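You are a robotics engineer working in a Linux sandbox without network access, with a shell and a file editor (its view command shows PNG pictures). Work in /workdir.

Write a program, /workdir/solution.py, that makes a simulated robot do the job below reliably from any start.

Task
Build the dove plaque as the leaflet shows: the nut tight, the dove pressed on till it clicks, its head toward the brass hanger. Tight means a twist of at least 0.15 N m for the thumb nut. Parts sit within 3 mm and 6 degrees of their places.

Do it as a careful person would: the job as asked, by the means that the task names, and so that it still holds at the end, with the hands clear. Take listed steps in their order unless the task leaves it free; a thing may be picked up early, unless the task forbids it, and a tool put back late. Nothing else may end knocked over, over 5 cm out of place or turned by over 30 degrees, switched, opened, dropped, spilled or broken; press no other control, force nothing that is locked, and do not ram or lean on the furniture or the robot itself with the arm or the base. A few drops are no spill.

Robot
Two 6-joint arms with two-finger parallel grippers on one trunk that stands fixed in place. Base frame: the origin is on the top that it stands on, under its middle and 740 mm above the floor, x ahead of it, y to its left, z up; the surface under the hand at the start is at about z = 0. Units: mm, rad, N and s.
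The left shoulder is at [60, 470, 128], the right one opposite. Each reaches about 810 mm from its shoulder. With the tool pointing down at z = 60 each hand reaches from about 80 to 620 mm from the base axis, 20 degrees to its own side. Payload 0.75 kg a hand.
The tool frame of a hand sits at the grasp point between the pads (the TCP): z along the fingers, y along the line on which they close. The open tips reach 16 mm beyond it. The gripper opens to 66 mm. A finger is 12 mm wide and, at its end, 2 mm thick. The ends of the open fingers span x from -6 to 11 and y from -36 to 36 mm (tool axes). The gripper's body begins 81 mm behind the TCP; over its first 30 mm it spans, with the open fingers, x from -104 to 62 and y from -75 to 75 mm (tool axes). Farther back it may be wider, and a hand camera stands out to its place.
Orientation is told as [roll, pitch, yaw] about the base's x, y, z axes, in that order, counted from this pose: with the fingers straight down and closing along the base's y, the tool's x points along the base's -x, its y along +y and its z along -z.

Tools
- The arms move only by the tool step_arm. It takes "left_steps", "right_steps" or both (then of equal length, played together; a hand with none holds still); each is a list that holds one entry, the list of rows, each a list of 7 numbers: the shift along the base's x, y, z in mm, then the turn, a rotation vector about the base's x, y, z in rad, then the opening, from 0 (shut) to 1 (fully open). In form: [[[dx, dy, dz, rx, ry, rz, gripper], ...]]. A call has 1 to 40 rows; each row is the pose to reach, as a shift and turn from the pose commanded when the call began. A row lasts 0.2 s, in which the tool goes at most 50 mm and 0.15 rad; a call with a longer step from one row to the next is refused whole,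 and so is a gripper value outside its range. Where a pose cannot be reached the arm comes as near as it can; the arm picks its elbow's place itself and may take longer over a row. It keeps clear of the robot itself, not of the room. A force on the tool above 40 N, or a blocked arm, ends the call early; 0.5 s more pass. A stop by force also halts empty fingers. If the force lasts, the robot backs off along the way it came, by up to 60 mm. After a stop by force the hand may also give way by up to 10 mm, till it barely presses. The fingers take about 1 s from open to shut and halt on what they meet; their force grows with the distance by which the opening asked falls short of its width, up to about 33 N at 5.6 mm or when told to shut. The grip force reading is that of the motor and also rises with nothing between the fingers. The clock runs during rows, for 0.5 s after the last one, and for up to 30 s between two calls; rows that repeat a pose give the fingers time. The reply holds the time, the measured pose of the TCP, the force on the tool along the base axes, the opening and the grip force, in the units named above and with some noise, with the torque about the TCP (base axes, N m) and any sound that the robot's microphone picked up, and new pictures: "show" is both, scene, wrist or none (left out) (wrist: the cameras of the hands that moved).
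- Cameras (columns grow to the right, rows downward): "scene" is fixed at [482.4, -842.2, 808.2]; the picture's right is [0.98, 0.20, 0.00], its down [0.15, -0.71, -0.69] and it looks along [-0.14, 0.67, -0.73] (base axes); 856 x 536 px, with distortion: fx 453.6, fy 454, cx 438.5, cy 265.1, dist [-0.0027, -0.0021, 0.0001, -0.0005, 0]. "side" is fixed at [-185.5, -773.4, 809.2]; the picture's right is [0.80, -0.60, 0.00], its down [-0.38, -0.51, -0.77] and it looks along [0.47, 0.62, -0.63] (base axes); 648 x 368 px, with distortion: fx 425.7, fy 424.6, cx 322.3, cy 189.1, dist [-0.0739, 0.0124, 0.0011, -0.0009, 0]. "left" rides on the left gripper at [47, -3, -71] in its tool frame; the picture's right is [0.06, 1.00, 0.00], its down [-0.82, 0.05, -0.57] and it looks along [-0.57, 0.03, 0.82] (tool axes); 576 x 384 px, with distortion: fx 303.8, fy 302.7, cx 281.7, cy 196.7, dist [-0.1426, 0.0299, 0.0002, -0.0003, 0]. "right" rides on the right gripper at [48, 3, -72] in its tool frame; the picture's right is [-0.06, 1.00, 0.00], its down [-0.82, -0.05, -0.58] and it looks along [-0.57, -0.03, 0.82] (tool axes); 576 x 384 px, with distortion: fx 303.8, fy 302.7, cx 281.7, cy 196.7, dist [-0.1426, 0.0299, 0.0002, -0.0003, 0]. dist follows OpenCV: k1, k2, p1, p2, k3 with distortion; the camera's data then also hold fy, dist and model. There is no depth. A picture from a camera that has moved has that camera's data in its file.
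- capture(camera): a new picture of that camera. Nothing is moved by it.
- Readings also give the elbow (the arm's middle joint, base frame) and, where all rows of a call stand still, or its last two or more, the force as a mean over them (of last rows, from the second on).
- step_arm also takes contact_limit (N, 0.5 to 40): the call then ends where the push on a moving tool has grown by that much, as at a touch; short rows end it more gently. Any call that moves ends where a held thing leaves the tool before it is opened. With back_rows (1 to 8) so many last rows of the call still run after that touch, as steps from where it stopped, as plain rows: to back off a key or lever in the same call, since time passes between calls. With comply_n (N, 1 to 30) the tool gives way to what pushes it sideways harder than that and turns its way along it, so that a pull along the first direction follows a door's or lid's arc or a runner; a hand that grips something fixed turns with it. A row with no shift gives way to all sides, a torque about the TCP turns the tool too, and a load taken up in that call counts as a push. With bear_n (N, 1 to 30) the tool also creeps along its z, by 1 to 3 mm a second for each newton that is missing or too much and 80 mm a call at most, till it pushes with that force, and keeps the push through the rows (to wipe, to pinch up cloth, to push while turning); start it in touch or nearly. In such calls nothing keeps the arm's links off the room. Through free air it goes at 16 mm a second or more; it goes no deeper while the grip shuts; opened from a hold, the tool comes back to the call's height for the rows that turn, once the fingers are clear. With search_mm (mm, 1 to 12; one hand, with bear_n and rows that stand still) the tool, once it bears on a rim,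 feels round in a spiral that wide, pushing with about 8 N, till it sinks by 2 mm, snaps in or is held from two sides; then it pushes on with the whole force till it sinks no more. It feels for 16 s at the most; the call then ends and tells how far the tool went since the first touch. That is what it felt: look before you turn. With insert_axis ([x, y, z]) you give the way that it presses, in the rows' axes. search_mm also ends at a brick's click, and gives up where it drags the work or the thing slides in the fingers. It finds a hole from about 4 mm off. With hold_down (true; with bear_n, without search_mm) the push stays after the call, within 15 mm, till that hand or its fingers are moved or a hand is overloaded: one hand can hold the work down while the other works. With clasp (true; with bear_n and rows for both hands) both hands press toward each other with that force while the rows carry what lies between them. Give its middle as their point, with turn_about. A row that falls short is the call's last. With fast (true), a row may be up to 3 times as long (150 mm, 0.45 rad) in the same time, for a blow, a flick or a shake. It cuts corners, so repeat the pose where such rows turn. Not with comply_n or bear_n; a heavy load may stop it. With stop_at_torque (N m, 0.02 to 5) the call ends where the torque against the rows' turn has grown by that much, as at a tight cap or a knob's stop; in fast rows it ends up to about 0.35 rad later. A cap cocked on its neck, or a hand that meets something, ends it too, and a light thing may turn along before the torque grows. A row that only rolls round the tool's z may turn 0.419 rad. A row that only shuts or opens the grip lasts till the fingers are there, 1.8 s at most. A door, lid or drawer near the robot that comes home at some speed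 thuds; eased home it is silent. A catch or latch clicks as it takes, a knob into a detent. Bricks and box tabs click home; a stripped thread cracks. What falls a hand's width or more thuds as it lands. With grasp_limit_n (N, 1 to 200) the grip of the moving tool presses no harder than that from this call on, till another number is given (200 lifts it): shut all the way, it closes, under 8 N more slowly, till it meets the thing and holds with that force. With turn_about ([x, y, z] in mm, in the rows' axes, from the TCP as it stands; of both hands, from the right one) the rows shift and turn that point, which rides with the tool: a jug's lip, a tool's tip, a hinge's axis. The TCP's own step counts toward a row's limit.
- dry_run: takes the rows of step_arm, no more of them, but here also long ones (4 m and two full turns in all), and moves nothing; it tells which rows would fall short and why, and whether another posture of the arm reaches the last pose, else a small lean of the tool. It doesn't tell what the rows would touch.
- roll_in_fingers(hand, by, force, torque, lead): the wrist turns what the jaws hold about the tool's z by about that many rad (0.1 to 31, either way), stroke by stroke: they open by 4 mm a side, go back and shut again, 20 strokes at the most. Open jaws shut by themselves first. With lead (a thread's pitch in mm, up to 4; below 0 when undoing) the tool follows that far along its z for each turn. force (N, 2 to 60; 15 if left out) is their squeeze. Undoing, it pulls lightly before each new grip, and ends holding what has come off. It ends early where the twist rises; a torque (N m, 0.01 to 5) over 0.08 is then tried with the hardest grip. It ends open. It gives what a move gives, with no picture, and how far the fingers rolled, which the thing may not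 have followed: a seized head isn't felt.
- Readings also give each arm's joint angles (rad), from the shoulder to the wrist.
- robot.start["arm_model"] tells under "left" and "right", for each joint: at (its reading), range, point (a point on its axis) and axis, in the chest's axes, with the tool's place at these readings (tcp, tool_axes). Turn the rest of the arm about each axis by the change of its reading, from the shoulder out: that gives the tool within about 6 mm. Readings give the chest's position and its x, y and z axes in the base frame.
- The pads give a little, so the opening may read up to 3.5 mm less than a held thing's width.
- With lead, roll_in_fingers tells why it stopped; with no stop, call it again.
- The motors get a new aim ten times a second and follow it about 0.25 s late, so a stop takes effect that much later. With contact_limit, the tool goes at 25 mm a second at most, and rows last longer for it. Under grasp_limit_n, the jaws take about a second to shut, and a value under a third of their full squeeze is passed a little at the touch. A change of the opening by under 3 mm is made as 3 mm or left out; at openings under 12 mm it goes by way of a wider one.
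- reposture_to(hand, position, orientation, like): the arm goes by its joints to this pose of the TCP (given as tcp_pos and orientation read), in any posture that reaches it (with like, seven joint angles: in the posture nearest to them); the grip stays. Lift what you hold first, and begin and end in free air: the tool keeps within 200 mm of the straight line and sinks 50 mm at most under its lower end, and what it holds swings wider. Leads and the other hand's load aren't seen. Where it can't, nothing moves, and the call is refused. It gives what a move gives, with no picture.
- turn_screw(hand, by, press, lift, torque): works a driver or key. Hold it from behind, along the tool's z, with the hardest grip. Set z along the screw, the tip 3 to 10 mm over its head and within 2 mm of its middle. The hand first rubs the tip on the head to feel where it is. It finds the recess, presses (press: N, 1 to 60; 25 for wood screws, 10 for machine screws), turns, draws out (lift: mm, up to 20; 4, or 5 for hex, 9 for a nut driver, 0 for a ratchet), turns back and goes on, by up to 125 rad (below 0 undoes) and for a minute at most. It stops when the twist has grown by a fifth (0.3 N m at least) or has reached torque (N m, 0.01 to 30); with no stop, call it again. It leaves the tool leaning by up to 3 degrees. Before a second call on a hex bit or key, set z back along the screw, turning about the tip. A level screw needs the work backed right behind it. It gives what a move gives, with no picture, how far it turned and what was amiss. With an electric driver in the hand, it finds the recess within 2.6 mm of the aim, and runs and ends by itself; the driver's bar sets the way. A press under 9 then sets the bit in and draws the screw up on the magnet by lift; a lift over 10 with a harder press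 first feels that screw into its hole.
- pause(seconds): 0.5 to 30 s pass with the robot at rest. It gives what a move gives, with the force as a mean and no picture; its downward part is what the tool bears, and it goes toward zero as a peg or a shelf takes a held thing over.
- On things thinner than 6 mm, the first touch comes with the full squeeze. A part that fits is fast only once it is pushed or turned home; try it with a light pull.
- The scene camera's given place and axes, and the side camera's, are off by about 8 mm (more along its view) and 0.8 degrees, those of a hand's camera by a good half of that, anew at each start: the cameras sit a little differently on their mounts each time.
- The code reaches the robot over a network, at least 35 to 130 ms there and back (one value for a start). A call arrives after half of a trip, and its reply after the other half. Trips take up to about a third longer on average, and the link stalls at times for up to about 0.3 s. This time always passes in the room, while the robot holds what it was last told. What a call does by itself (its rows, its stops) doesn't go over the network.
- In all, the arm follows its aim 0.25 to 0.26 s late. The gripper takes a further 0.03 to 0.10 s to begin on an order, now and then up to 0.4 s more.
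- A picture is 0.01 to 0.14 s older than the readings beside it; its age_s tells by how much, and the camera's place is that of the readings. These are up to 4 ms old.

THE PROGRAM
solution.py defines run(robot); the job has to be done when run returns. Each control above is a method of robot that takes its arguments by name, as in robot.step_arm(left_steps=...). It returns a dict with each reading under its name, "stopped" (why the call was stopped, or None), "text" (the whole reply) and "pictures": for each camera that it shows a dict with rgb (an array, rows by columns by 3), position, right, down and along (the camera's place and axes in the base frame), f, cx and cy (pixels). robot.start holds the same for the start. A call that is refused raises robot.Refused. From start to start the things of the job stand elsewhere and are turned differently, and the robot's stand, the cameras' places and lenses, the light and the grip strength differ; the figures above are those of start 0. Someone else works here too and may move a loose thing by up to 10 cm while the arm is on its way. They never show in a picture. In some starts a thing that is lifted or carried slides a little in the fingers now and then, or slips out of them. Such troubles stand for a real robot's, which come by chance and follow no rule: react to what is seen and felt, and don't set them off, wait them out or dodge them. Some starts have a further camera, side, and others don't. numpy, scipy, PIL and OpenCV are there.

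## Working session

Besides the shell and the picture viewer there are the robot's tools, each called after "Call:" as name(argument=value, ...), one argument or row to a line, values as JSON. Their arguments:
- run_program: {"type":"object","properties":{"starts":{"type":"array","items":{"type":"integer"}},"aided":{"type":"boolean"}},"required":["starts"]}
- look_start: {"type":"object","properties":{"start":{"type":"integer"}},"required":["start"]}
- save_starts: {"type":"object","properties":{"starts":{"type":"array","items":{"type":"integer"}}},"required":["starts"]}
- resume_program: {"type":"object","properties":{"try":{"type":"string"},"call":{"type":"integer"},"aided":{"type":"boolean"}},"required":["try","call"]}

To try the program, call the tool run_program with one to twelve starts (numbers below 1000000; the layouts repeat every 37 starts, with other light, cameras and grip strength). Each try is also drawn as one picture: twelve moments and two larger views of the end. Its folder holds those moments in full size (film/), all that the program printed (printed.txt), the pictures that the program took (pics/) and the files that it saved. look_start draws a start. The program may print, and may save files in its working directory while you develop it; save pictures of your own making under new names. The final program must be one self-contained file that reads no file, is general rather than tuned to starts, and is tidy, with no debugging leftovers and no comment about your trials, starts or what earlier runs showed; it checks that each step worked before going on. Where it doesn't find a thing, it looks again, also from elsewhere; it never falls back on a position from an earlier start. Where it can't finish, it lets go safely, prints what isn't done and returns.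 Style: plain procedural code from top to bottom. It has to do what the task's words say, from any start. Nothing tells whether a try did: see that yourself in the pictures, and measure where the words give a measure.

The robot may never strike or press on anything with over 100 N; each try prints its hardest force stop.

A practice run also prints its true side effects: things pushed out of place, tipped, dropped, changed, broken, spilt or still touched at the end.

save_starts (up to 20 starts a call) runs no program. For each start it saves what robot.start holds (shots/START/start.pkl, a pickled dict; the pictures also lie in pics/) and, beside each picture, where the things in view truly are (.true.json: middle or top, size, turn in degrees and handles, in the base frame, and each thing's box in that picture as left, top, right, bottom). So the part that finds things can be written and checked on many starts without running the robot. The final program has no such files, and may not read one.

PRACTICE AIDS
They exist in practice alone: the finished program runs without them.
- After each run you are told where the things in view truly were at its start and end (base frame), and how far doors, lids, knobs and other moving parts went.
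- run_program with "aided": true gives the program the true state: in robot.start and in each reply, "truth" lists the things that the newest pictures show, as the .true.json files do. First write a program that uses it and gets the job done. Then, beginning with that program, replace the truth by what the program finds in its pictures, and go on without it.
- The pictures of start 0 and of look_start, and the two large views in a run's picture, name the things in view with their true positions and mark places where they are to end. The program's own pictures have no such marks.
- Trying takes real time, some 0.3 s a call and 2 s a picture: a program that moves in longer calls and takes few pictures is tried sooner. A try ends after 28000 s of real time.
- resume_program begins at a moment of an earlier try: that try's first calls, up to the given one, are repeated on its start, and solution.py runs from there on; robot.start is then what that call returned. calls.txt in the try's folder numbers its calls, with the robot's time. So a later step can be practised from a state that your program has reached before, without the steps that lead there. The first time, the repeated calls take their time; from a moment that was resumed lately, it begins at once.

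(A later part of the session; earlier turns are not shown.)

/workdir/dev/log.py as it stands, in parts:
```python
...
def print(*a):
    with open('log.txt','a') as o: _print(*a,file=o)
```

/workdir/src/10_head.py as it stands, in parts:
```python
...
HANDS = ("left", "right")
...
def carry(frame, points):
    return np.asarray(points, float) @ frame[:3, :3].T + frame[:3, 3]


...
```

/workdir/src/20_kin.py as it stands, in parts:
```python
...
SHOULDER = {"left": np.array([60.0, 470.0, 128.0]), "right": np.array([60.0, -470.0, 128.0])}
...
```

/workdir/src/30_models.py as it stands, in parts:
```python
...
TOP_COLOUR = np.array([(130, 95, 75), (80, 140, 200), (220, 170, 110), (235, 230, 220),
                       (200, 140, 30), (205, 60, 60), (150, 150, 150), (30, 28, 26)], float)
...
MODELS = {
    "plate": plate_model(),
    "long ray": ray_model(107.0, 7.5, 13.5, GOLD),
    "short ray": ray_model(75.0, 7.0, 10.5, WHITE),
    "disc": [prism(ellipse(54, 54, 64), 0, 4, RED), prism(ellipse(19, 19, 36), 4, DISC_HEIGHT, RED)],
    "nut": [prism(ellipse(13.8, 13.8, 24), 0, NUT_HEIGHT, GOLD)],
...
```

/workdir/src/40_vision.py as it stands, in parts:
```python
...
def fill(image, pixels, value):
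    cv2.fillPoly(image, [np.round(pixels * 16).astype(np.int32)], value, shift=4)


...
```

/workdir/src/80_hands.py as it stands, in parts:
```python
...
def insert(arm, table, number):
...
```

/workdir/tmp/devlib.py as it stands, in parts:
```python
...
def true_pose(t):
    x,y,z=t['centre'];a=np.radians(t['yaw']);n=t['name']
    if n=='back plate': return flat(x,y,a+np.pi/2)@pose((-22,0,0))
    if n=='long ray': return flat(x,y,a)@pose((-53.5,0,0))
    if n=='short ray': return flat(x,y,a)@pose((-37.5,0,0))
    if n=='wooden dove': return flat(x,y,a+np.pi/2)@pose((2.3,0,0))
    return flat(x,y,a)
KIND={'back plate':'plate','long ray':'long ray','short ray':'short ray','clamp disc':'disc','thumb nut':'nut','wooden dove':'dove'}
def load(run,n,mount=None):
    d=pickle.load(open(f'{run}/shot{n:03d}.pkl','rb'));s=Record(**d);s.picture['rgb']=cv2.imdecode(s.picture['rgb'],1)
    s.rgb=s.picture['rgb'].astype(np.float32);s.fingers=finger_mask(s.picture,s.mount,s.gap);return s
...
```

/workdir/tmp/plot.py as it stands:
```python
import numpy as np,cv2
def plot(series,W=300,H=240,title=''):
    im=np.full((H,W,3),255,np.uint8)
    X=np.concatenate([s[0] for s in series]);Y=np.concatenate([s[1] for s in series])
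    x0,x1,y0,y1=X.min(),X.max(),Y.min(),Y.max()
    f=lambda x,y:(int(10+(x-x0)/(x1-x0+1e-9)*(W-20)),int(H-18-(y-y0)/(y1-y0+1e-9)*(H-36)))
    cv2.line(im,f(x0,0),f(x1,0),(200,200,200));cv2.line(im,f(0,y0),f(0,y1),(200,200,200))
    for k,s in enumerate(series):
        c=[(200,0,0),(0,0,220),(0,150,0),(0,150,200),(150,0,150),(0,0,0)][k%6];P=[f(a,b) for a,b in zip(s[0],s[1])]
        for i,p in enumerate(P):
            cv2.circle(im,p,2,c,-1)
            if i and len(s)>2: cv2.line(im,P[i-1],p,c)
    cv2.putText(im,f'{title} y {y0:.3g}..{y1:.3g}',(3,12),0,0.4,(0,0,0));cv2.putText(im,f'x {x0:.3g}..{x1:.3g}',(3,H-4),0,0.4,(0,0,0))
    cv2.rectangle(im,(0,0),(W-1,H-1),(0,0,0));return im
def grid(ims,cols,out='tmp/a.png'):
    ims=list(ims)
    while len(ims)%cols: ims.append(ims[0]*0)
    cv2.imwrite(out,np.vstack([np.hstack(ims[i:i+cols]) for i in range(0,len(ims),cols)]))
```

```bash
cd /workdir && cat src/50_arms.py src/60_room.py src/70_find.py src/80_hands.py
```

```text
# ---------------------------------------------------------------- moving the arms
# A joint trails its command by its play. An arm's record keeps how far each command leads at
# present, and every move takes that play up in the direction in which the joint is to go.

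def true_tool(arm, joints, errors=None):
    """Where the tool truly is at these readings."""
    return tool_pose(arm.hand, joints + joint_errors(joints, arm.errors if errors is None else errors))


def joint_errors(joints, errors):
    return errors[:6]


def aim(arm, tool):
    """The readings at which the tool truly has this pose."""
    joints = joint_angles(arm.hand, tool)
    return wrap(joints - joint_errors(joints - joint_errors(joints, arm.errors), arm.errors))


def play(arm, joints):
    reach = norm(tool_pose(arm.hand, joints)[:2, 3] - SHOULDER[arm.hand][:2])
    return np.array([3, 0.046 * reach, 8, 3, 6, 3]) / 1000


def take_readings(arm, reply):
    arm.reply = reply
    arm.joints = read_joints(reply, arm.hand)
    arm.tool = true_tool(arm, arm.joints)
    arm.gap = reply[arm.hand + "_finger_gap"]


def send(arm, commands, **options):
    """Plays a list of joint commands as rows; tells whether it ran through."""
    for first in range(0, len(commands), 40):
        base = tool_pose(arm.hand, arm.joints + arm.lead)
        part = commands[first:first + 40]
        tools = [tool_pose(arm.hand, joints) for joints in part]
        rows = [[*(tool[:3, 3] - base[:3, 3]).tolist(), *six(tool @ inv(base))[3:].tolist(), arm.grip] for tool in tools]
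        take_readings(arm, arm.robot.step_arm(**{arm.hand + "_steps": [rows]}, **options))
        if arm.reply["stopped"]:
            arm.lead = np.zeros(6)
            return False
        arm.lead = part[-1] - arm.joints
    return True


def move_joints(arm, stations, step=40.0, free=True, **options):
    """Goes through a list of readings. In free air, the joints that have moved tell their lead anew."""
    commands, lead, start = [arm.joints + arm.lead], arm.lead, arm.joints
    for here, there in zip([start] + stations, stations):
        going = abs(there - here) > 0.002
        lead = np.where(going, np.sign(there - here) * play(arm, there), np.clip(lead, *np.outer((-1, 1), play(arm, there))))
        for count in range(1, 200):
            leg = np.linspace(here, there, count + 1)[1:] + lead
            leg[0] = leg[0] if count < 12 else (commands[-1] + leg[1]) / 2
            tools = [tool_pose(arm.hand, joints) for joints in (commands[-1], *leg)]
            strides = np.array([six(inv(a) @ b) for a, b in zip(tools, tools[1:])])
            length = norm(tool_pose(arm.hand, there)[:3, 3] - tool_pose(arm.hand, here)[:3, 3])
            if count * step >= length and norm(strides[:, :3], axis=1).max() < 49 and norm(strides[:, 3:], axis=1).max() < 0.147:
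                break
        commands += list(leg)
    done = send(arm, commands[1:], **options)
    if done and free:
        gain = min(1.0, 0.3 + 3 * abs(arm.joints - start).max())
        arm.lead += gain * (abs(there - here) > 0.01) * (lead - arm.lead)
    return done


def move(arm, *tools, **options):
    return move_joints(arm, [aim(arm, tool) for tool in tools], **options)


def settle(arm, joints):
    """Brings all joints but the shoulder finely to readings close by, with a dying wiggle that frees them of friction."""
    joints = np.r_[joints[0], arm.joints[1], joints[2:]]
    swing = np.array([10, 0, -24, 12, 24, 12]) / 1000
    if send(arm, [joints + swing * size for size in (-0.5, 0.9, -0.82, 0.74, -0.66, 0.58, -0.5, 0.42, -0.34, 0, 0)]):
        arm.lead *= np.where(swing, 0.35, 1)


def set_grip(arm, gap, **options):
    arm.grip = gap / 66
    send(arm, [arm.joints + arm.lead], **options)


def look(arm):
    """A picture from the arm's camera with all that is known about it."""
    picture = arm.robot.capture(camera=arm.hand)["pictures"][arm.hand]
    return make_shot(arm, picture)


def make_shot(arm, picture):
    return Record(picture=picture, rgb=picture["rgb"].astype(np.float32), hand=arm.hand, joints=arm.joints, gap=arm.gap,
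                  camera=arm.tool @ arm.mount, fingers=finger_mask(picture, arm.mount, arm.gap), maps=None)


def new_arm(robot, hand):
    picture = robot.start["pictures"][hand]
    arm = Record(robot=robot, hand=hand, errors=np.zeros(6), lead=np.zeros(6), grip=1.0, held=None)
    take_readings(arm, robot.start)
    arm.mount = inv(tool_pose(hand, arm.joints)) @ camera_axes(picture)
    arm.mount, share = find_mount(make_shot(arm, picture), arm.mount)
    return arm


# ---------------------------------------------------------------- where an arm can go

def can_reach(arm, tool):
    joints = aim(arm, tool)
    return bool((joints > JOINT_LOW).all() and (joints < JOINT_HIGH).all())


def can_take(arm, table, tool):
    return can_reach(arm, tool) and tool[2, 3] > 10 and norm(carry(tool, (0, 0, -150))[:2]) > 150


def heading(arm, place):
    """The direction from the arm's shoulder to a place."""
    way = place[:2] - SHOULDER[arm.hand][:2]
    return np.arctan2(way[1], way[0])


def view_pose(arm, table, place, distance, roll, lean=0.0):
    """A tool pose from which the camera sees a place clear of the fingers, leaning outward about so much."""
    sight = np.array([-0.27, 0.0, 0.96]) * distance + arm.mount[:3, 3]
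    for extra in np.arange(0, 0.95, 0.1):
        for way in np.radians([0, 45, -45, 90, -90, 135, -135, 180]):
            tilt = pose(turn=(extra * np.sin(way), -lean - extra * np.cos(way), 0))
            tool = pose(place, (0, 0, heading(arm, place))) @ tilt @ DOWN @ flat(0, 0, roll) @ pose(-sight)
            if tool[2, 3] > 110 and can_take(arm, table, tool):
                return tool
    return None


# ---------------------------------------------------------------- finding the things

def plate_scene(table):
    """The plate with what has been put on it, in its own axes."""
    return [(MODELS["plate"], np.eye(4))] + [(MODELS[thing.kind], thing.seat) for thing in table.fitted]


def fit_plate(shot, table, frame, spread, reaches, others=()):
    scene = [(model, inv(shot.camera) @ frame @ seat) for model, seat in plate_scene(table)]
    return fit_thing(shot, scene + list(others), 0, spread, reaches, riders=range(1, len(scene)))


def stripes_agree(shot, frame):
    """Whether the stripes that should be white at this pose of the plate are paler than the others."""
    points = [[carry(flat(0, 0, k * SLOT_ANGLE), (r, 0, PLATE_TOP)) for r in range(63, 90, 3)] for k in range(12)]
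    pixels = project(shot.picture, carry(inv(shot.camera) @ frame, points))
    maps = colour_maps(shot)
    shown = 1 - sample(np.maximum(maps[FINGER], maps[BLUE]), pixels, outside=1) + 1e-6
    paleness = sample(shot.rgb[..., 2] / (shot.rgb[..., 0] + 5), pixels)
    return np.average(paleness[::2], weights=shown[::2]) >= np.average(paleness[1::2], weights=shown[1::2])


def see_plate(shot, table, radius=130, others=(), rough=False):
    """Fits the plate in a shot, searching round its last place if need be. Its yaw is told within a sixth of a turn."""
    spread = [30, 30, 30, 0.1, 0.1, 0.1] if rough else [10, 10, 3, 0.01, 0.01, 0.1]
    if not rough:
        fit = fit_plate(shot, table, table.plate, spread, (7, 5, 3, 1.5), others)
        if fit.share > 0.75 and fit.count > 60:
            return fit
    yaws = yaw_of(table.plate) + np.radians(np.arange(-15, 15, 3))
    for score, seen, frame in search(shot, plate_scene(table), [BLUE], PLATE_TOP, table.plate[:2, 3], radius, yaws, 2)[:3]:
        if not stripes_agree(shot, frame):
            frame = frame @ flat(0, 0, np.copysign(SLOT_ANGLE, yaw_of(inv(frame) @ table.plate)))
        fit = fit_plate(shot, table, frame, spread, (7, 7, 7, 5, 3, 1.5), others)
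        if fit.share > 0.7 and fit.count > 60:
            return fit
    return None


def calibrate(arms, table):
    """Finds each arm's joint offsets and camera mount from views of the plate, which lies level on the table."""
    views = []
    for number, arm in enumerate(arms):
        for roll, distance, lean in ((-2.4, 260, 0), (-1.2, 380, 0.55), (2.4, 240, 0), (1.2, 380, 0.55), (0, 260, 0)):
            tool = view_pose(arm, table, table.plate[:3, 3], distance, roll, lean)
            if tool is None:
                continue
            move(arm, tool)
            shot = look(arm)
            fit = see_plate(shot, table, rough=True)
            if fit:
                table.plate = levelled(shot.camera @ fit.frame)
                doubt = 0.5 * inv(fit.information + 1e-6 * np.eye(6)) + np.diag([0.3 ** 2] * 3 + [0.0015 ** 2] * 3)
                views.append((number, shot.joints, inv(fit.frame), np.linalg.cholesky(inv(doubt)).T))
        park(arm, table)
    spread = np.r_[np.tile([0.025, 0.015, 0.015, 0.04, 0.03, 0.04, 0.7, 0.7, 0.7, 0.006, 0.006, 0.006], 2), 50, 50, 0.2]

    def misses(scaled):
        values = scaled * spread
        plate = table.plate @ flat(*values[24:])
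        result = [scaled]
        for number, joints, back, weight in views:
            arm, own = arms[number], values[12 * number:12 * number + 12]
            camera = tool_pose(arm.hand, joints + own[:6]) @ arm.mount @ from_six(own[6:])
            result.append(weight @ six(back @ inv(camera) @ plate))
        return np.concatenate(result)

    solution = least_squares(misses, np.zeros(27))
    values = solution.x * spread
    print("calibration", len(views), solution.cost, values)
    table.plate = table.plate @ flat(*values[24:])
    for arm, own in zip(arms, values[:24].reshape(2, 12)):
        arm.errors, arm.mount = own[:6], arm.mount @ from_six(own[6:])
        take_readings(arm, arm.reply)


def park(arm, table):
    move(arm, pose(SHOULDER[arm.hand] + (230, 0, 60)) @ DOWN)


SEARCH = {"long ray": (GOLD, 12, 60), "short ray": (WHITE, 12, 48), "disc": (RED, 5, 1), "nut": (GOLD, 9, 1),
          "dove": (WHITE, 7, 48)}


def see_thing(shot, table, thing, radius):
    """Fits a loose thing in a shot; tells whether it was there."""
    tone, z, turns = SEARCH[thing.kind]
    model = MODELS[thing.kind]
    yaws = np.arange(turns) * 2 * np.pi / turns
    for score, seen, frame in search(shot, [(model, np.eye(4))], [tone], z, thing.frame[:2, 3], radius, yaws, 1.5, (3, 10))[:3]:
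        fit = fit_thing(shot, [(model, inv(shot.camera) @ frame)], 0, [10, 10, 0.7, 0.005, 0.005, 0.2])
        print("  see", thing.kind, shot.n, "score %.2f share %.2f" % (score, fit.share), six(inv(thing.frame) @ shot.camera @ fit.frame))
        if fit.share > 0.6:
            thing.frame = shot.camera @ fit.frame
            return True
    return False


# ---------------------------------------------------------------- taking and placing

GRASP = {"long ray": pose((37, 0, 18.5)) @ DOWN, "short ray": pose((37, 0, 18.5)) @ DOWN}
OPENING = {"long ray": 40, "short ray": 40}


def raised(tool, height):
    return shifted(tool, (0, 0, height))


def reach_down(arm, tool):
    """Goes down to a pose and mends what the joints' friction has left of the way."""
    move(arm, tool)
    for _ in range(3):
        miss = arm.tool[:3, 3] - tool[:3, 3]
        print("  down", miss)
        if abs(miss[2]) < 1.3 and norm(miss[:2]) < 3:
            break
        move(arm, tool)


def pick(arm, table, thing):
    arm.grip = OPENING[thing.kind] / 66
    move(arm, raised(arm.tool, max(0, 100 - arm.tool[2, 3])), raised(thing.frame @ GRASP[thing.kind], 80))
    if not see_thing(look(arm), table, thing, 130):
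        return False
    tool = thing.frame @ GRASP[thing.kind]
    move(arm, raised(tool, 20))
    print("  above", arm.tool[:3, 3] - tool[:3, 3])
    reach_down(arm, tool)
    set_grip(arm, 0)
    print("  gap", arm.gap, arm.tool[:3, 3] - tool[:3, 3])
    slip = six(inv(arm.tool @ inv(GRASP[thing.kind])) @ thing.frame) * (1, 0, 1, 0, 1, 0)
    arm.held, arm.hold = thing, inv(GRASP[thing.kind]) @ from_six(slip)
    move(arm, raised(arm.tool, 40))
    see_held(arm, look(arm), [])
    return True


def see_held(arm, shot, scene):
    model = MODELS[arm.held.kind]
    fit = fit_thing(shot, scene + [(model, inv(arm.mount) @ arm.hold)], len(scene), [3, 1.5, 1, 0.015, 0.015, 0.05], (12, 8, 4, 2))
    print("  held", shot.n, "share %.2f n %d" % (fit.share, fit.count), six(inv(arm.hold) @ arm.mount @ fit.frame))
    arm.hold = arm.mount @ fit.frame


def slot_seat(number):
    return flat(0, 0, number * SLOT_ANGLE) @ pose((SLOT_END + 1.1, 0, PLATE_TOP))


def shoulder_to(arm, joints, height):
    """These readings with the shoulder alone turned till the held thing's origin is at that height."""
    joints = joints.copy()
    for _ in range(3):
        place = (true_tool(arm, joints) @ arm.hold)[:3, 3]
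        joints[1] += (place[2] - height) / norm(place[:2] - SHOULDER[arm.hand][:2])
    return joints


def insert(arm, table, number):
    seat = slot_seat(number)
    above = raised(table.plate @ seat @ inv(arm.hold), 22)
    move(arm, raised(arm.tool, 35), raised(above, 45))
    move(arm, above)
    for attempt in range(3):
        for again in range(2):
            shot = look(arm)
            fit = see_plate(shot, table, others=[(MODELS[arm.held.kind], inv(arm.mount) @ arm.hold)])
            if not fit:
                print("no plate", shot.n)
                return False
            plate = shot.camera @ fit.frame
            print("  plate", shot.n, "share %.2f n %d" % (fit.share, fit.count), six(inv(table.plate) @ plate))
            table.plate = levelled(plate)
            see_held(arm, shot, [(model, fit.frame @ place) for model, place in plate_scene(table)])
            entry = plate @ raised(seat, TEETH_TOP - PLATE_TOP)
            goal = aim(arm, entry @ inv(arm.hold))
            for _ in range(6):
                miss = six(pose((-10, 0, 0)) @ inv(entry) @ true_tool(arm, shoulder_to(arm, arm.joints, entry[2, 3])) @ arm.hold @ pose((10, 0, 0)))
                print("  miss", miss[:2], miss[3:] * 1000, "height", (inv(entry) @ arm.tool @ arm.hold)[2, 3].round(1))
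                if abs(miss[0]) < 0.7 and abs(miss[1]) + 10 * abs(miss[5]) < 0.3:
                    break
                settle(arm, goal)
        move_joints(arm, [shoulder_to(arm, arm.joints, entry[2, 3] - 3)], step=6, free=False)
        print("  tried", six(inv(plate @ seat) @ arm.tool @ arm.hold), arm.reply[arm.hand + "_contact_force"])
        move_joints(arm, [shoulder_to(arm, arm.joints, (arm.tool @ arm.hold)[2, 3] - 4)], step=6, free=False)
        sunk = six(inv(plate @ seat) @ arm.tool @ arm.hold)
        print("  sunk", sunk, arm.reply[arm.hand + "_contact_force"])
        shot = look(arm)
        fit = see_plate(shot, table, others=[(MODELS[arm.held.kind], inv(arm.mount) @ arm.hold)])
        if fit:
            see_held(arm, shot, [(model, fit.frame @ place) for model, place in plate_scene(table)])
            print("  seen", six(inv(fit.frame @ seat) @ inv(arm.mount) @ arm.hold), "plate", six(inv(plate) @ shot.camera @ fit.frame))
        if sunk[2] < 3:
            break
        move(arm, above)
    set_grip(arm, arm.gap + 10)
    arm.held.seat = seat
    table.fitted.append(arm.held)
    arm.held = None
    move(arm, raised(arm.tool, 25), raised(arm.tool, 80))
    look(arm)
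    return True
```

```bash
cd /workdir && cat dev/log.py dev/exp4.py tmp/devlib.py tmp/ms.py; sed -n 1,80p tmp/b3.py
```

```text
import pickle, os, time
np.set_printoptions(precision=2,suppress=True,linewidth=200)
DEV=Record(n=0,truth={},robot=None)
class Spy:
    def __init__(s,robot):
        s.r=robot;s.start=robot.start;s.Refused=robot.Refused;s.note(robot.start);s.calls=0
        with open('calls.pkl','wb') as o: pickle.dump(('start',{},{k:v for k,v in s.start.items() if k not in('pictures','truth')}),o)
    def note(s,reply):
        if 'truth' in reply and reply.get('pictures'): DEV.truth=reply['truth']
    def __getattr__(s,name):
        def f(**kw):
            r=getattr(s.r,name)(**kw);s.calls+=1;s.note(r)
            with open('calls.pkl','ab') as o: pickle.dump((name,kw,{k:v for k,v in r.items() if k not in('pictures','truth')}),o)
            if r.get('stopped'): print('  [call',s.calls,name,'STOPPED:',r['stopped'],']')
            return r
        return f
_make_shot=make_shot
def make_shot(arm,picture):
    s=_make_shot(arm,picture);s.n=DEV.n;DEV.n+=1
    d=dict(vars(s));d.pop('rgb');d.pop('fingers');p=dict(picture);p['rgb']=cv2.imencode('.png',p['rgb'])[1];d['picture']=p
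    d['mount']=arm.mount;d['truth']=DEV.truth;d['tag']=getattr(DEV,'tag',None);d['call']=getattr(arm.robot,'calls',0)
    pickle.dump(d,open(f'shot{s.n:03d}.pkl','wb'))
    return s
def true_pose(t):
    x,y,z=t['centre'];a=np.radians(t['yaw']);n=t['name']
    if n=='back plate': return flat(x,y,a+np.pi/2)@pose((-22,0,0))
    if n=='long ray': return flat(x,y,a)@pose((-53.5,0,0))
    if n=='short ray': return flat(x,y,a)@pose((-37.5,0,0))
    if n=='wooden dove': return flat(x,y,a+np.pi/2)@pose((2.3,0,0))
    return flat(x,y,a)
KIND={'back plate':'plate','long ray':'long ray','short ray':'short ray','clamp disc':'disc','thumb nut':'nut','wooden dove':'dove'}

_print=print
def print(*a):
    with open('log.txt','a') as o: _print(*a,file=o)

def run(robot):
    robot=Spy(robot)
    arms=[new_arm(robot,h) for h in HANDS]
    things=[Record(kind=KIND[t['name']],frame=true_pose(t)) for t in DEV.truth]
    table=Record(plate=things[0].frame,loose=things[1:],fitted=[])
    for arm in arms: park(arm,table)
    calibrate(arms,table)
    for arm,kind,first in ((arms[0],'long ray',1),(arms[1],'short ray',0)):
        rays=[t for t in table.loose if t.kind==kind and can_take(arm,table,t.frame@GRASP[kind]) and t.frame[0,3]<410 and norm(t.frame[:2,3]-SHOULDER[arm.hand][:2])>190]
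        slots=[n for n in range(first,12,2) if can_take(arm,table,table.plate@slot_seat(n)@GRASP[kind])]
        for t,n in list(zip(rays,slots))[:3]:
            print(kind,n,robot.calls)
            if pick(arm,table,t): insert(arm,table,n)
        park(arm,table)
import glob,pickle,time,sys
exec(''.join(open(f).read() for f in sorted(glob.glob('/workdir/src/*.py'))))
sys.path.insert(0,'/workdir/tmp')
from plot import plot,grid
np.set_printoptions(precision=2,suppress=True,linewidth=200)
_l=pickle.load(open('/workdir/shots/0/start.pkl','rb'));NOM={h:inv(tool_pose(h,read_joints(_l,h)))@camera_axes(_l['pictures'][h]) for h in HANDS}
def mkshot(pic,reply,h,mount=None):
    q=read_joints(reply,h);mount=NOM[h] if mount is None else mount
    s=Record(picture=pic,rgb=pic['rgb'].astype(np.float32),hand=h,joints=q,gap=reply[h+'_finger_gap'],maps=None)
    s.camera=tool_pose(h,q)@mount;s.fingers=finger_mask(pic,mount,s.gap);return s
def draw(shot,scene,idx,sc=1.0,crop=None,txt=''):
    im=cv2.resize(shot.picture['rgb'][...,::-1],None,fx=sc,fy=sc,interpolation=cv2.INTER_CUBIC).copy()
    c=cv2.findContours(shot.fingers.astype(np.uint8),cv2.RETR_LIST,cv2.CHAIN_APPROX_NONE)[0]
    cv2.polylines(im,[(x*sc).astype(np.int32) for x in c],False,(255,0,255))
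    for i in idx:
        P,W,C=visible_edges(shot,scene,i)
        if not len(P): continue
        uv,n=edge_pixels(shot.picture,scene[i][1],P,W);o,st=find_edges(shot.rgb,uv,n,C,1.5)
        for p,a,b in zip(uv,o,st): cv2.circle(im,tuple(np.round((p+.5)*sc-.5).astype(int).tolist()),1 if sc>1.2 else 0,(0,255,0) if abs(a)<.9 and b>4.8 else (0,0,255),-1)
    if crop: im=im[int(crop[1]*sc):int(crop[3]*sc),int(crop[0]*sc):int(crop[2]*sc)].copy()
    cv2.putText(im,txt,(4,im.shape[0]-6),0,0.45,(0,255,255));return im
def true_pose(t):
    x,y,z=t['centre'];a=np.radians(t['yaw']);n=t['name']
    if n=='back plate': return flat(x,y,a+np.pi/2)@pose((-22,0,0))
    if n=='long ray': return flat(x,y,a)@pose((-53.5,0,0))
    if n=='short ray': return flat(x,y,a)@pose((-37.5,0,0))
    if n=='wooden dove': return flat(x,y,a+np.pi/2)@pose((2.3,0,0))
    return flat(x,y,a)
KIND={'back plate':'plate','long ray':'long ray','short ray':'short ray','clamp disc':'disc','thumb nut':'nut','wooden dove':'dove'}
def load(run,n,mount=None):
    d=pickle.load(open(f'{run}/shot{n:03d}.pkl','rb'));s=Record(**d);s.picture['rgb']=cv2.imdecode(s.picture['rgb'],1)
    s.rgb=s.picture['rgb'].astype(np.float32);s.fingers=finger_mask(s.picture,s.mount,s.gap);return s
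def nshots(run): return len(glob.glob(run+'/shot*.pkl'))
from scipy.spatial import cKDTree
def allpts(model): return np.vstack([np.insert(p.points,2,z,axis=1) for p in model for z in (p.top,p.bottom)])
def bundle(make,x,shots,frames,sp,spread=[30]*3+[.1]*3,iters=3,reach=1.5,names=None):
    x=np.array(x,float);x0=x.copy();sp=np.broadcast_to(sp,x.shape);pri=list(frames)
    for it in range(iters):
        m=make(x);A=allpts(m);tree=cKDTree(A);dA=[]
        for j in range(len(x)):
            d=np.zeros(len(x));d[j]=1e-6;B=allpts(make(x+d))
            if len(B)!=len(A): d=-d;B=allpts(make(x+d))
            dA.append((B-A)/d[j])
        H=np.diag(1/sp**2);g=(x-x0)/sp**2;rs=[];sh=[]
        for i,s in enumerate(shots):
            f=fit_thing(s,[(m,frames[i])],0,spread,(3,reach),prior=pri[i]);frames[i]=F=f.frame;sh.append(f.share)
            P,W,C=visible_edges(s,[(m,F)],0)
            if len(P)<20: continue
            uv,n=edge_pixels(s.picture,F,P,W);o,st=find_edges(s.rgb,uv,n,C,reach);idx=tree.query(P)[1]
            w=ramp(st,3,9)/(1+(o/(0.4*reach))**2)**2
            Jx=np.array([((project(s.picture,carry(F,P+1e-3*d[idx]))-uv)*n).sum(1)*1e3 for d in dA]).T
            Jf=np.array([((project(s.picture,carry(F@from_six(d),P))-uv)*n).sum(1)*1e5 for d in np.eye(6)*1e-5]).T
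            S=np.diag(1/np.array(spread,float)**2);Hff=Jf.T@(Jf*w[:,None])+S;Hxf=Jx.T@(Jf*w[:,None]);gf=-Jf.T@(w*o)+S@six(inv(pri[i])@F)
            H+=Jx.T@(Jx*w[:,None])-Hxf@np.linalg.solve(Hff,Hxf.T);g+=-Jx.T@(w*o)-Hxf@np.linalg.solve(Hff,gf);rs.append(np.sqrt((w*o*o).sum()/w.sum()))
        x-=np.linalg.solve(H,g)
    print('rms %.2f share %.2f'%(np.mean(rs),np.mean(sh)))
    if names: print(' '.join(f'{n}={v:.2f}({s:.2f})' for n,v,s in zip(names,x,np.sqrt(np.diag(inv(H))))))
    return x
def calls(run):
    out=[]
    with open(run+'/calls.pkl','rb') as f:
        while True:
            try: out.append(pickle.load(f))
            except EOFError: return out
def track(run,h):
    C=calls(run);T=tool_pose(h,read_joints(C[0][2],h));out=[(0,joint_angles(h,T),read_joints(C[0][2],h),C[0][2],0)]
    for i,(n,kw,r) in enumerate(C):
        if h+'_steps' not in kw: continue
        row=kw[h+'_steps'][0][-1];T=T.copy();T[:3,3]+=row[:3];T[:3,:3]=pose(turn=row[3:6])[:3,:3]@T[:3,:3]
        if r['stopped']: T=tool_pose(h,read_joints(r,h))
        out.append((i,joint_angles(h,T),read_joints(r,h),r,len(kw[h+'_steps'][0])))
    return out
exec(open('/workdir/tmp/devlib.py').read())
# ms.py RUN "[idx]" cols scale [crop]
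run=sys.argv[1];sc=float(sys.argv[4]);crop=eval(sys.argv[5]) if len(sys.argv)>5 else (0,0,576,384);ims=[]
for n in eval(sys.argv[2]):
    s=load(run,n);im=s.picture['rgb'][crop[1]:crop[3],crop[0]:crop[2],::-1];im=cv2.resize(im,None,fx=sc,fy=sc,interpolation=cv2.INTER_CUBIC if sc>1 else cv2.INTER_AREA).copy()
    cv2.putText(im,f'{n} {s.hand[0]} c{s.call}',(4,im.shape[0]-6),0,.5,(0,255,255));ims.append(im)
grid(ims,int(sys.argv[3]))
exec(open('tmp/devlib.py').read())
SP=np.r_[0.025,0.015,0.015,0.04,0.03,0.04,.7,.7,.7,.006,.006,.006,4,4,3,.006,.006]
def cam(h,q,M,x): return pose(SHOULDER[h]+x[12:15],(*x[15:17],0))@pose(-SHOULDER[h])@tool_pose(h,q+x[:6])@M@from_six(x[6:12])
def cal(h,D,known=True):
    W=[np.linalg.cholesky(inv(inv(d[3]+1e-9*np.eye(6))*0.5+np.diag([.3**2]*3+[.0015**2]*3))).T for d in D]
    sp=np.r_[SP,[.4,.4,.01] if known else [30,30,.1]]
    def res(u):
        x=u*sp;P=D[0][4]@flat(*x[17:]);r=[u]
        for (q,M,F,I,Tp,n),w in zip(D,W):
            F=F.copy();F[:3,3]*=.9915;r.append(w@six(inv(F@pose((0,0,.12)))@inv(cam(h,q,M,x))@P))
        return np.concatenate(r)
    return least_squares(res,np.zeros(20)).x*sp
out=pickle.load(open('tmp/e10.pkl','rb'))
X={(int(k[0][-2:]),k[1]):cal(k[1],D) for k,D in out.items()}
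ALL=[]
for st in (27,11):
    for n in range(2,nshots(f'runs/013_start{st}')):
        s=load(f'runs/013_start{st}',n);s.camera=cam(s.hand,s.joints,s.mount,X[st,s.hand]);s.st=st;ALL.append(s)
for i,(tag,h,r,l) in enumerate(pickle.load(open('runs/004_start27/log.pkl','rb'))[:28]):
    M=out['runs/013_start27',h][0][1];s=mkshot(r['pictures'][h],l,h,M);s.camera=cam(h,s.joints,M,X[27,h]);s.truth=r['truth'];s.n=100+i;s.st=27;ALL.append(s)
def collect(kind,sp,dmax=260):
    shots=[];frames=[];E=[]
    for s in ALL:
        for t in s.truth:
            T=true_pose(t)
            if KIND[t['name']]!=kind or norm((inv(s.camera)@T)[:3,3])>dmax: continue
            f=fit_thing(s,[(MODELS[kind],inv(s.camera)@T)],0,sp)
            if f.count>35 and f.share>.3: shots.append(s);frames.append(inv(s.camera)@levelled(s.camera@f.frame));E.append(six(inv(T)@s.camera@f.frame))
    print(kind,len(E),np.mean(E,0),np.std(E,0));return shots,frames
ims=[]
def show(m,shots,frames,w=130,sc=2):
    for s,F in zip(shots,frames):
        c=project(s.picture,carry(F,allpts(m).mean(0))).astype(int);hh=int(w*100/130);c=np.clip(c,(w,hh),(576-w,384-hh))
        ims.append(cv2.resize(draw(s,[(m,F)],[0],sc,(c[0]-w,c[1]-hh,c[0]+w,c[1]+hh),f'{s.n}'),(520,400)))
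if __name__=='__main__':
    for k,x in X.items(): print(k,x[:6]*1000,x[6:9],x[12:15],x[15:17]*1000)
    sp=[10,10,.5,.004,.004,.2]
    for kind,x,tone in (('short ray',[75,6.5,20,4.5,26,7,64.5,10.5],WHITE),('long ray',[107,6.5,20,4.5,26,7.5,93.5,13.5],GOLD)):
        def make(x):
            Lg,we,xn,wn,xs,ws,xw,ww=x
            return [prism(mirrored([(xw+(Lg-xw)*np.cos(a),ww*np.sin(a)) for a in np.radians([0,30,60,90])]+[(xs,ws),(xn,wn),(0,we)]),0,12,tone)]
        sh,fr=collect(kind,sp);x=bundle(make,x,sh,fr,1.,sp,names='L we xn wn xs ws xw ww'.split())
    make=lambda x:[prism(ellipse(x[0],x[0],64),0,x[1],RED),prism(ellipse(x[2],x[2],36),x[1],x[3],RED)]
    sh,fr=collect('disc',sp);x=bundle(make,[54,4,19,18],sh,fr,2.,sp,reach=2.5,iters=6,names='R t r h'.split())
    make=lambda x:[prism(ellipse(x[0],x[0],24),0,x[1],GOLD)]
    sh,fr=collect('nut',sp);x=bundle(make,[13.8,11],sh,fr,2.,sp,names='R h'.split())
    sh,fr=collect('dove',sp,300)
    F0=np.array(DOVE_FEATHERS)
    def make(x):
        F=x[1:].reshape(-1,2).copy();F[F0[:,1]==0,1]=0
        return [prism(mirrored(F.tolist()),0,x[0],WHITE)]+MODELS['dove'][1:]
    x=np.r_[5.5,F0.ravel()]
    for reach in (5,3,2,1.5): x=bundle(make,x,sh,fr,.7,sp,reach=reach,iters=2)
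    print(x[0],[tuple(p) for p in np.round(x[1:].reshape(-1,2),1).tolist()]);show(make(x),sh[:6],fr[:6],150)
    pickle.dump(x,open('tmp/dove.pkl','wb'));grid(ims,3)
```

View /workdir/start0/pics/000_scene.png

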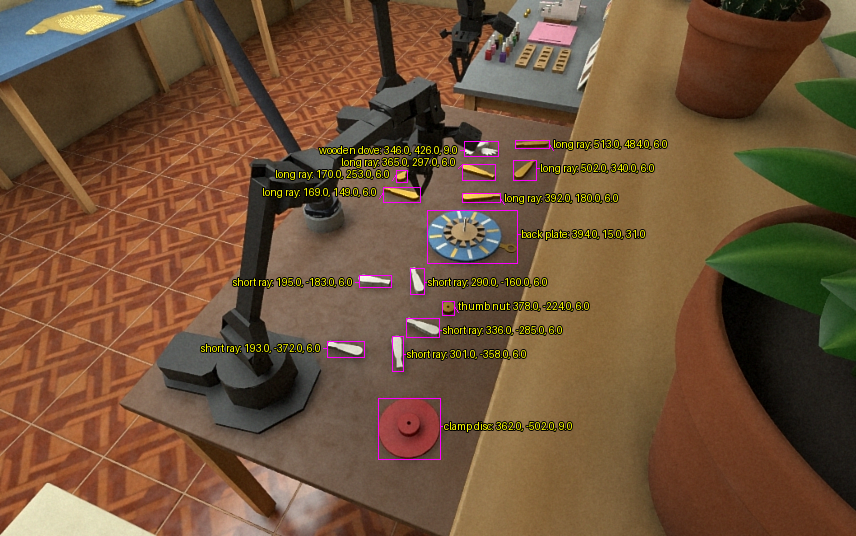

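```bash
cd /workdir && ls runs shots/0 pics | head -60; cat shots/0/*scene*.true.json 2>/dev/null | head -c 3000; ls runs/011*; cat runs/011_start0/printed.txt | head -30
```

```text
pics:

runs:
003_start0
004_start27
005_start11
005_start27
005_start33
006_start27
006_start33
007_start27
008_start27
009_start101
009_start11
009_start27
009_start64
010_start27
011_start27
012_start0
012_start27
012_start9
013_start11
013_start27

shots/0:
pics
start.pkl
calls.pkl
calls.txt
film
film.png
log.txt
pics
printed.txt
shot000.pkl
shot001.pkl
shot002.pkl
shot003.pkl
shot004.pkl
shot005.pkl
shot006.pkl
shot007.pkl
shot008.pkl
shot009.pkl
shot010.pkl
shot011.pkl
shot012.pkl
shot013.pkl
shot014.pkl
shot015.pkl
shot016.pkl
shot017.pkl
shot018.pkl
shot019.pkl
shot020.pkl
shot021.pkl
shot022.pkl
shot023.pkl
shot024.pkl
shot025.pkl
shot026.pkl
shot027.pkl
shot028.pkl
shot029.pkl
shot030.pkl
shot031.pkl
shot032.pkl
shot033.pkl
shot034.pkl
shot035.pkl
shot036.pkl
shot037.pkl
shot038.pkl
shot039.pkl
shot040.pkl
shot041.pkl
shot042.pkl
shot043.pkl
shot044.pkl
shot045.pkl
shot046.pkl
shot047.pkl
shot048.pkl
shot049.pkl
shot050.pkl
shot051.pkl
shot052.pkl
shot053.pkl
solution.pycat: runs/011_start0/printed.txt: No such file or directory
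```

```bash
cd /workdir && ls shots/0/pics; python3 - <<'E'
import json
print(json.load(open('shots/0/pics/000_scene.true.json')))
E
cat tmp/lay.py tmp/plot.py; cat runs/011_start27/printed.txt | tail -30
```

```text
000_left.json
000_left.png
000_left.true.json
000_right.json
000_right.png
000_right.true.json
000_scene.json
000_scene.png
000_scene.true.json
000_side.json
000_side.png
000_side.true.json
{'time_s': 0.0, 'things': [{'name': 'back plate', 'centre': [394.0, 15.0, 31.0], 'size': [190.0, 234.0, 61.0], 'yaw': -100.0, 'tilt': 0, 'foot_top_z': [0.0, 61.0], 'box': [427, 210, 517, 263]}, {'name': 'long ray', 'centre': [169.0, 149.0, 6.0], 'size': [107.0, 27.0, 12.0], 'yaw': -10.0, 'tilt': 0, 'foot_top_z': [0.0, 12.0], 'box': [383, 187, 420, 202]}, {'name': 'long ray', 'centre': [513.0, 484.0, 6.0], 'size': [107.0, 27.0, 12.0], 'yaw': 20.0, 'tilt': 0, 'foot_top_z': [0.0, 12.0], 'box': [515, 140, 549, 148]}, {'name': 'long ray', 'centre': [170.0, 253.0, 6.0], 'size': [107.0, 27.0, 12.0], 'yaw': -124.0, 'tilt': 0, 'foot_top_z': [0.0, 12.0], 'box': [396, 170, 407, 182]}, {'name': 'long ray', 'centre': [392.0, 180.0, 6.0], 'size': [107.0, 27.0, 12.0], 'yaw': -164.0, 'tilt': 0, 'foot_top_z': [0.0, 12.0], 'box': [462, 193, 500, 202]}, {'name': 'long ray', 'centre': [365.0, 297.0, 6.0], 'size': [107.0, 27.0, 12.0], 'yaw': 161.0, 'tilt': 0, 'foot_top_z': [0.0, 12.0], 'box': [462, 164, 495, 180]}, {'name': 'long ray', 'centre': [502.0, 340.0, 6.0], 'size': [107.0, 27.0, 12.0], 'yaw': -115.0, 'tilt': 0, 'foot_top_z': [0.0, 12.0], 'box': [513, 160, 536, 180]}, {'name': 'short ray', 'centre': [336.0, -285.0, 6.0], 'size': [75.0, 21.0, 12.0], 'yaw': -13.0, 'tilt': 0, 'foot_top_z': [0.0, 12.0], 'box': [406, 318, 439, 337]}, {'name': 'short ray', 'centre': [290.0, -160.0, 6.0],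 'size': [75.0, 21.0, 12.0], 'yaw': -61.0, 'tilt': 0, 'foot_top_z': [0.0, 12.0], 'box': [410, 268, 424, 294]}, {'name': 'short ray', 'centre': [195.0, -183.0, 6.0], 'size': [75.0, 21.0, 12.0], 'yaw': -179.0, 'tilt': 0, 'foot_top_z': [0.0, 12.0], 'box': [359, 275, 391, 287]}, {'name': 'short ray', 'centre': [301.0, -358.0, 6.0], 'size': [75.0, 21.0, 12.0], 'yaw': 112.0, 'tilt': 0, 'foot_top_z': [0.0, 12.0], 'box': [392, 336, 403, 371]}, {'name': 'short ray', 'centre': [542.0, -207.0, 6.0], 'size': [75.0, 21.0, 12.0], 'yaw': -98.0, 'tilt': 0, 'foot_top_z': [0.0, 12.0]}, {'name': 'short ray', 'centre': [193.0, -372.0, 6.0], 'size': [75.0, 21.0, 12.0], 'yaw': -4.0, 'tilt': 0, 'foot_top_z': [0.0, 12.0], 'box': [327, 341, 364, 357]}, {'name': 'clamp disc', 'centre': [362.0, -502.0, 9.0], 'size': [108.0, 108.0, 18.0], 'yaw': -45.0, 'tilt': 0, 'foot_top_z': [0.0, 18.0], 'box': [378, 398, 440, 459]}, {'name': 'thumb nut', 'centre': [378.0, -224.0, 6.0], 'size': [28.0, 28.0, 11.0], 'yaw': -165.0, 'tilt': 0, 'foot_top_z': [0.0, 11.0], 'box': [442, 301, 454, 315]}, {'name': 'wooden dove', 'centre': [346.0, 426.0, 9.0], 'size': [115.0, 101.0, 18.0], 'yaw': -44.0, 'tilt': 0, 'foot_top_z': [0.0, 19.0], 'box': [464, 141, 498, 156]}]}
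import json,pickle,glob,numpy as np,cv2
for s in range(37):
    T={}
    th=json.load(open(f'shots/{s}/pics/000_scene.true.json'))['things']
    d=pickle.load(open(f'shots/{s}/start.pkl','rb'))
    print(s,'L',d['left_tcp_pos'],'R',d['right_tcp_pos'],'chest',d['chest position'],'sh',d['arm_model']['left']['point'][1],d['arm_model']['right']['point'][1],list(d['pictures']), len(th))
    for t in th:
        T.setdefault(t['name'],[]).append((int(t['centre'][0]),int(t['centre'][1]),int(t['yaw'])))
    for k,v in T.items(): print('   ',k,v, [t['size'] for t in th if t['name']==k][0])
import numpy as np,cv2
def plot(series,W=300,H=240,title=''):
    im=np.full((H,W,3),255,np.uint8)
    X=np.concatenate([s[0] for s in series]);Y=np.concatenate([s[1] for s in series])
    x0,x1,y0,y1=X.min(),X.max(),Y.min(),Y.max()
    f=lambda x,y:(int(10+(x-x0)/(x1-x0+1e-9)*(W-20)),int(H-18-(y-y0)/(y1-y0+1e-9)*(H-36)))
    cv2.line(im,f(x0,0),f(x1,0),(200,200,200));cv2.line(im,f(0,y0),f(0,y1),(200,200,200))
    for k,s in enumerate(series):
        c=[(200,0,0),(0,0,220),(0,150,0),(0,150,200),(150,0,150),(0,0,0)][k%6];P=[f(a,b) for a,b in zip(s[0],s[1])]
        for i,p in enumerate(P):
            cv2.circle(im,p,2,c,-1)
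            if i and len(s)>2: cv2.line(im,P[i-1],p,c)
    cv2.putText(im,f'{title} y {y0:.3g}..{y1:.3g}',(3,12),0,0.4,(0,0,0));cv2.putText(im,f'x {x0:.3g}..{x1:.3g}',(3,H-4),0,0.4,(0,0,0))
    cv2.rectangle(im,(0,0),(W-1,H-1),(0,0,0));return im
def grid(ims,cols,out='tmp/a.png'):
    ims=list(ims)
    while len(ims)%cols: ims.append(ims[0]*0)
    cv2.imwrite(out,np.vstack([np.hstack(ims[i:i+cols]) for i in range(0,len(ims),cols)]))
Traceback (most recent call last):
  File "solution.py", line 873, in run
    if pick(arm,table,t): insert(arm,table,n)
                          ~~~~~~^^^^^^^^^^^^^
  File "solution.py", line 801, in insert
    settle(arm, goal)
    ~~~~~~^^^^^^^^^^^
  File "solution.py", line 563, in settle
    if send(arm, [joints + swing * size for size in (-0.5, 0.9, -0.82, 0.74, -0.66, 0.58, -0.5, 0.42, -0.34, 0, 0)]):
       ~~~~^^^^^^^^^^^^^^^^^^^^^^^^^^^^^^^^^^^^^^^^^^^^^^^^^^^^^^^^^^^^^^^^^^^^^^^^^^^^^^^^^^^^^^^^^^^^^^^^^^^^^^^^^
  File "solution.py", line 525, in send
    take_readings(arm, arm.robot.step_arm(**{arm.hand + "_steps": [rows]}, **options))
                       ~~~~~~~~~~~~~~~~~~^^^^^^^^^^^^^^^^^^^^^^^^^^^^^^^^^^^^^^^^^^^^
  File "solution.py", line 836, in f
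    r=getattr(s.r,name)(**kw);s.calls+=1;s.note(r)
Refused: row 1 steps farther than a row can; nothing moved
```

```bash
cd /workdir && cat > tmp/lay2.py <<'E'
exec(open('/workdir/tmp/devlib.py').read())
import json
def truth(s): return json.load(open(f'/workdir/shots/{s}/pics/000_scene.true.json'))['things']
def plan(things,txt='',sc=0.25):
    im=np.full((int(900*sc),int(1440*sc),3),90,np.uint8)
    P=lambda p:np.c_[(720-p[:,1])*sc,(760-p[:,0])*sc]
    for h in HANDS:
        c=P(SHOULDER[h][None])[0].astype(int);cv2.circle(im,tuple(c.tolist()),int(100*sc),(0,0,0),-1);cv2.circle(im,tuple(c.tolist()),int(590*sc),(60,60,60),1)
    cv2.circle(im,tuple(P(np.zeros((1,2)))[0].astype(int).tolist()),int(45*sc),(0,0,0),-1)
    for k,F in things:
        for part in MODELS[k]: fill(im,P(carry(F,np.insert(part.corners,2,0,axis=1))),TOP_COLOUR[part.tone][::-1].tolist())
        if k=='plate': cv2.circle(im,tuple(P(carry(F,[(123,0,0)]))[0].astype(int).tolist()),int(15*sc),(0,200,255),1)
    cv2.putText(im,txt,(4,16),0,.55,(0,255,255));cv2.rectangle(im,(0,0),(im.shape[1]-1,im.shape[0]-1),(255,255,255));return im
if __name__=='__main__':
    grid([plan([(KIND[t['name']],true_pose(t)) for t in truth(s)],str(s)) for s in range(37)],5)
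E
python3 tmp/lay2.py; python3 - <<'E'
import pickle
for s in (0,3,11,27,33):
    d=pickle.load(open(f'/workdir/shots/{s}/start.pkl','rb'))
    print(s,d['arm_model']['left']['point'][1],d['arm_model']['right']['point'][1],d['chest position'],list(d['pictures']))
E
```

```text
0 [60.0, 470.0, 0.0] [60.0, -470.0, 0.0] [-0.1, -0.1, 128.0] ['scene', 'right', 'left', 'side']
3 [60.0, 470.0, 0.0] [60.0, -470.0, 0.0] [0.2, -0.1, 128.1] ['scene', 'right', 'left', 'side']
11 [60.0, 470.0, 0.0] [60.0, -470.0, 0.0] [0.1, 0.0, 127.9] ['scene', 'right', 'left', 'side']
27 [60.0, 470.0, 0.0] [60.0, -470.0, 0.0] [-0.0, -0.1, 128.0] ['scene', 'right', 'left', 'side']
33 [60.0, 470.0, 0.0] [60.0, -470.0, 0.0] [-0.1, 0.1, 127.9] ['scene', 'right', 'left', 'side']
```

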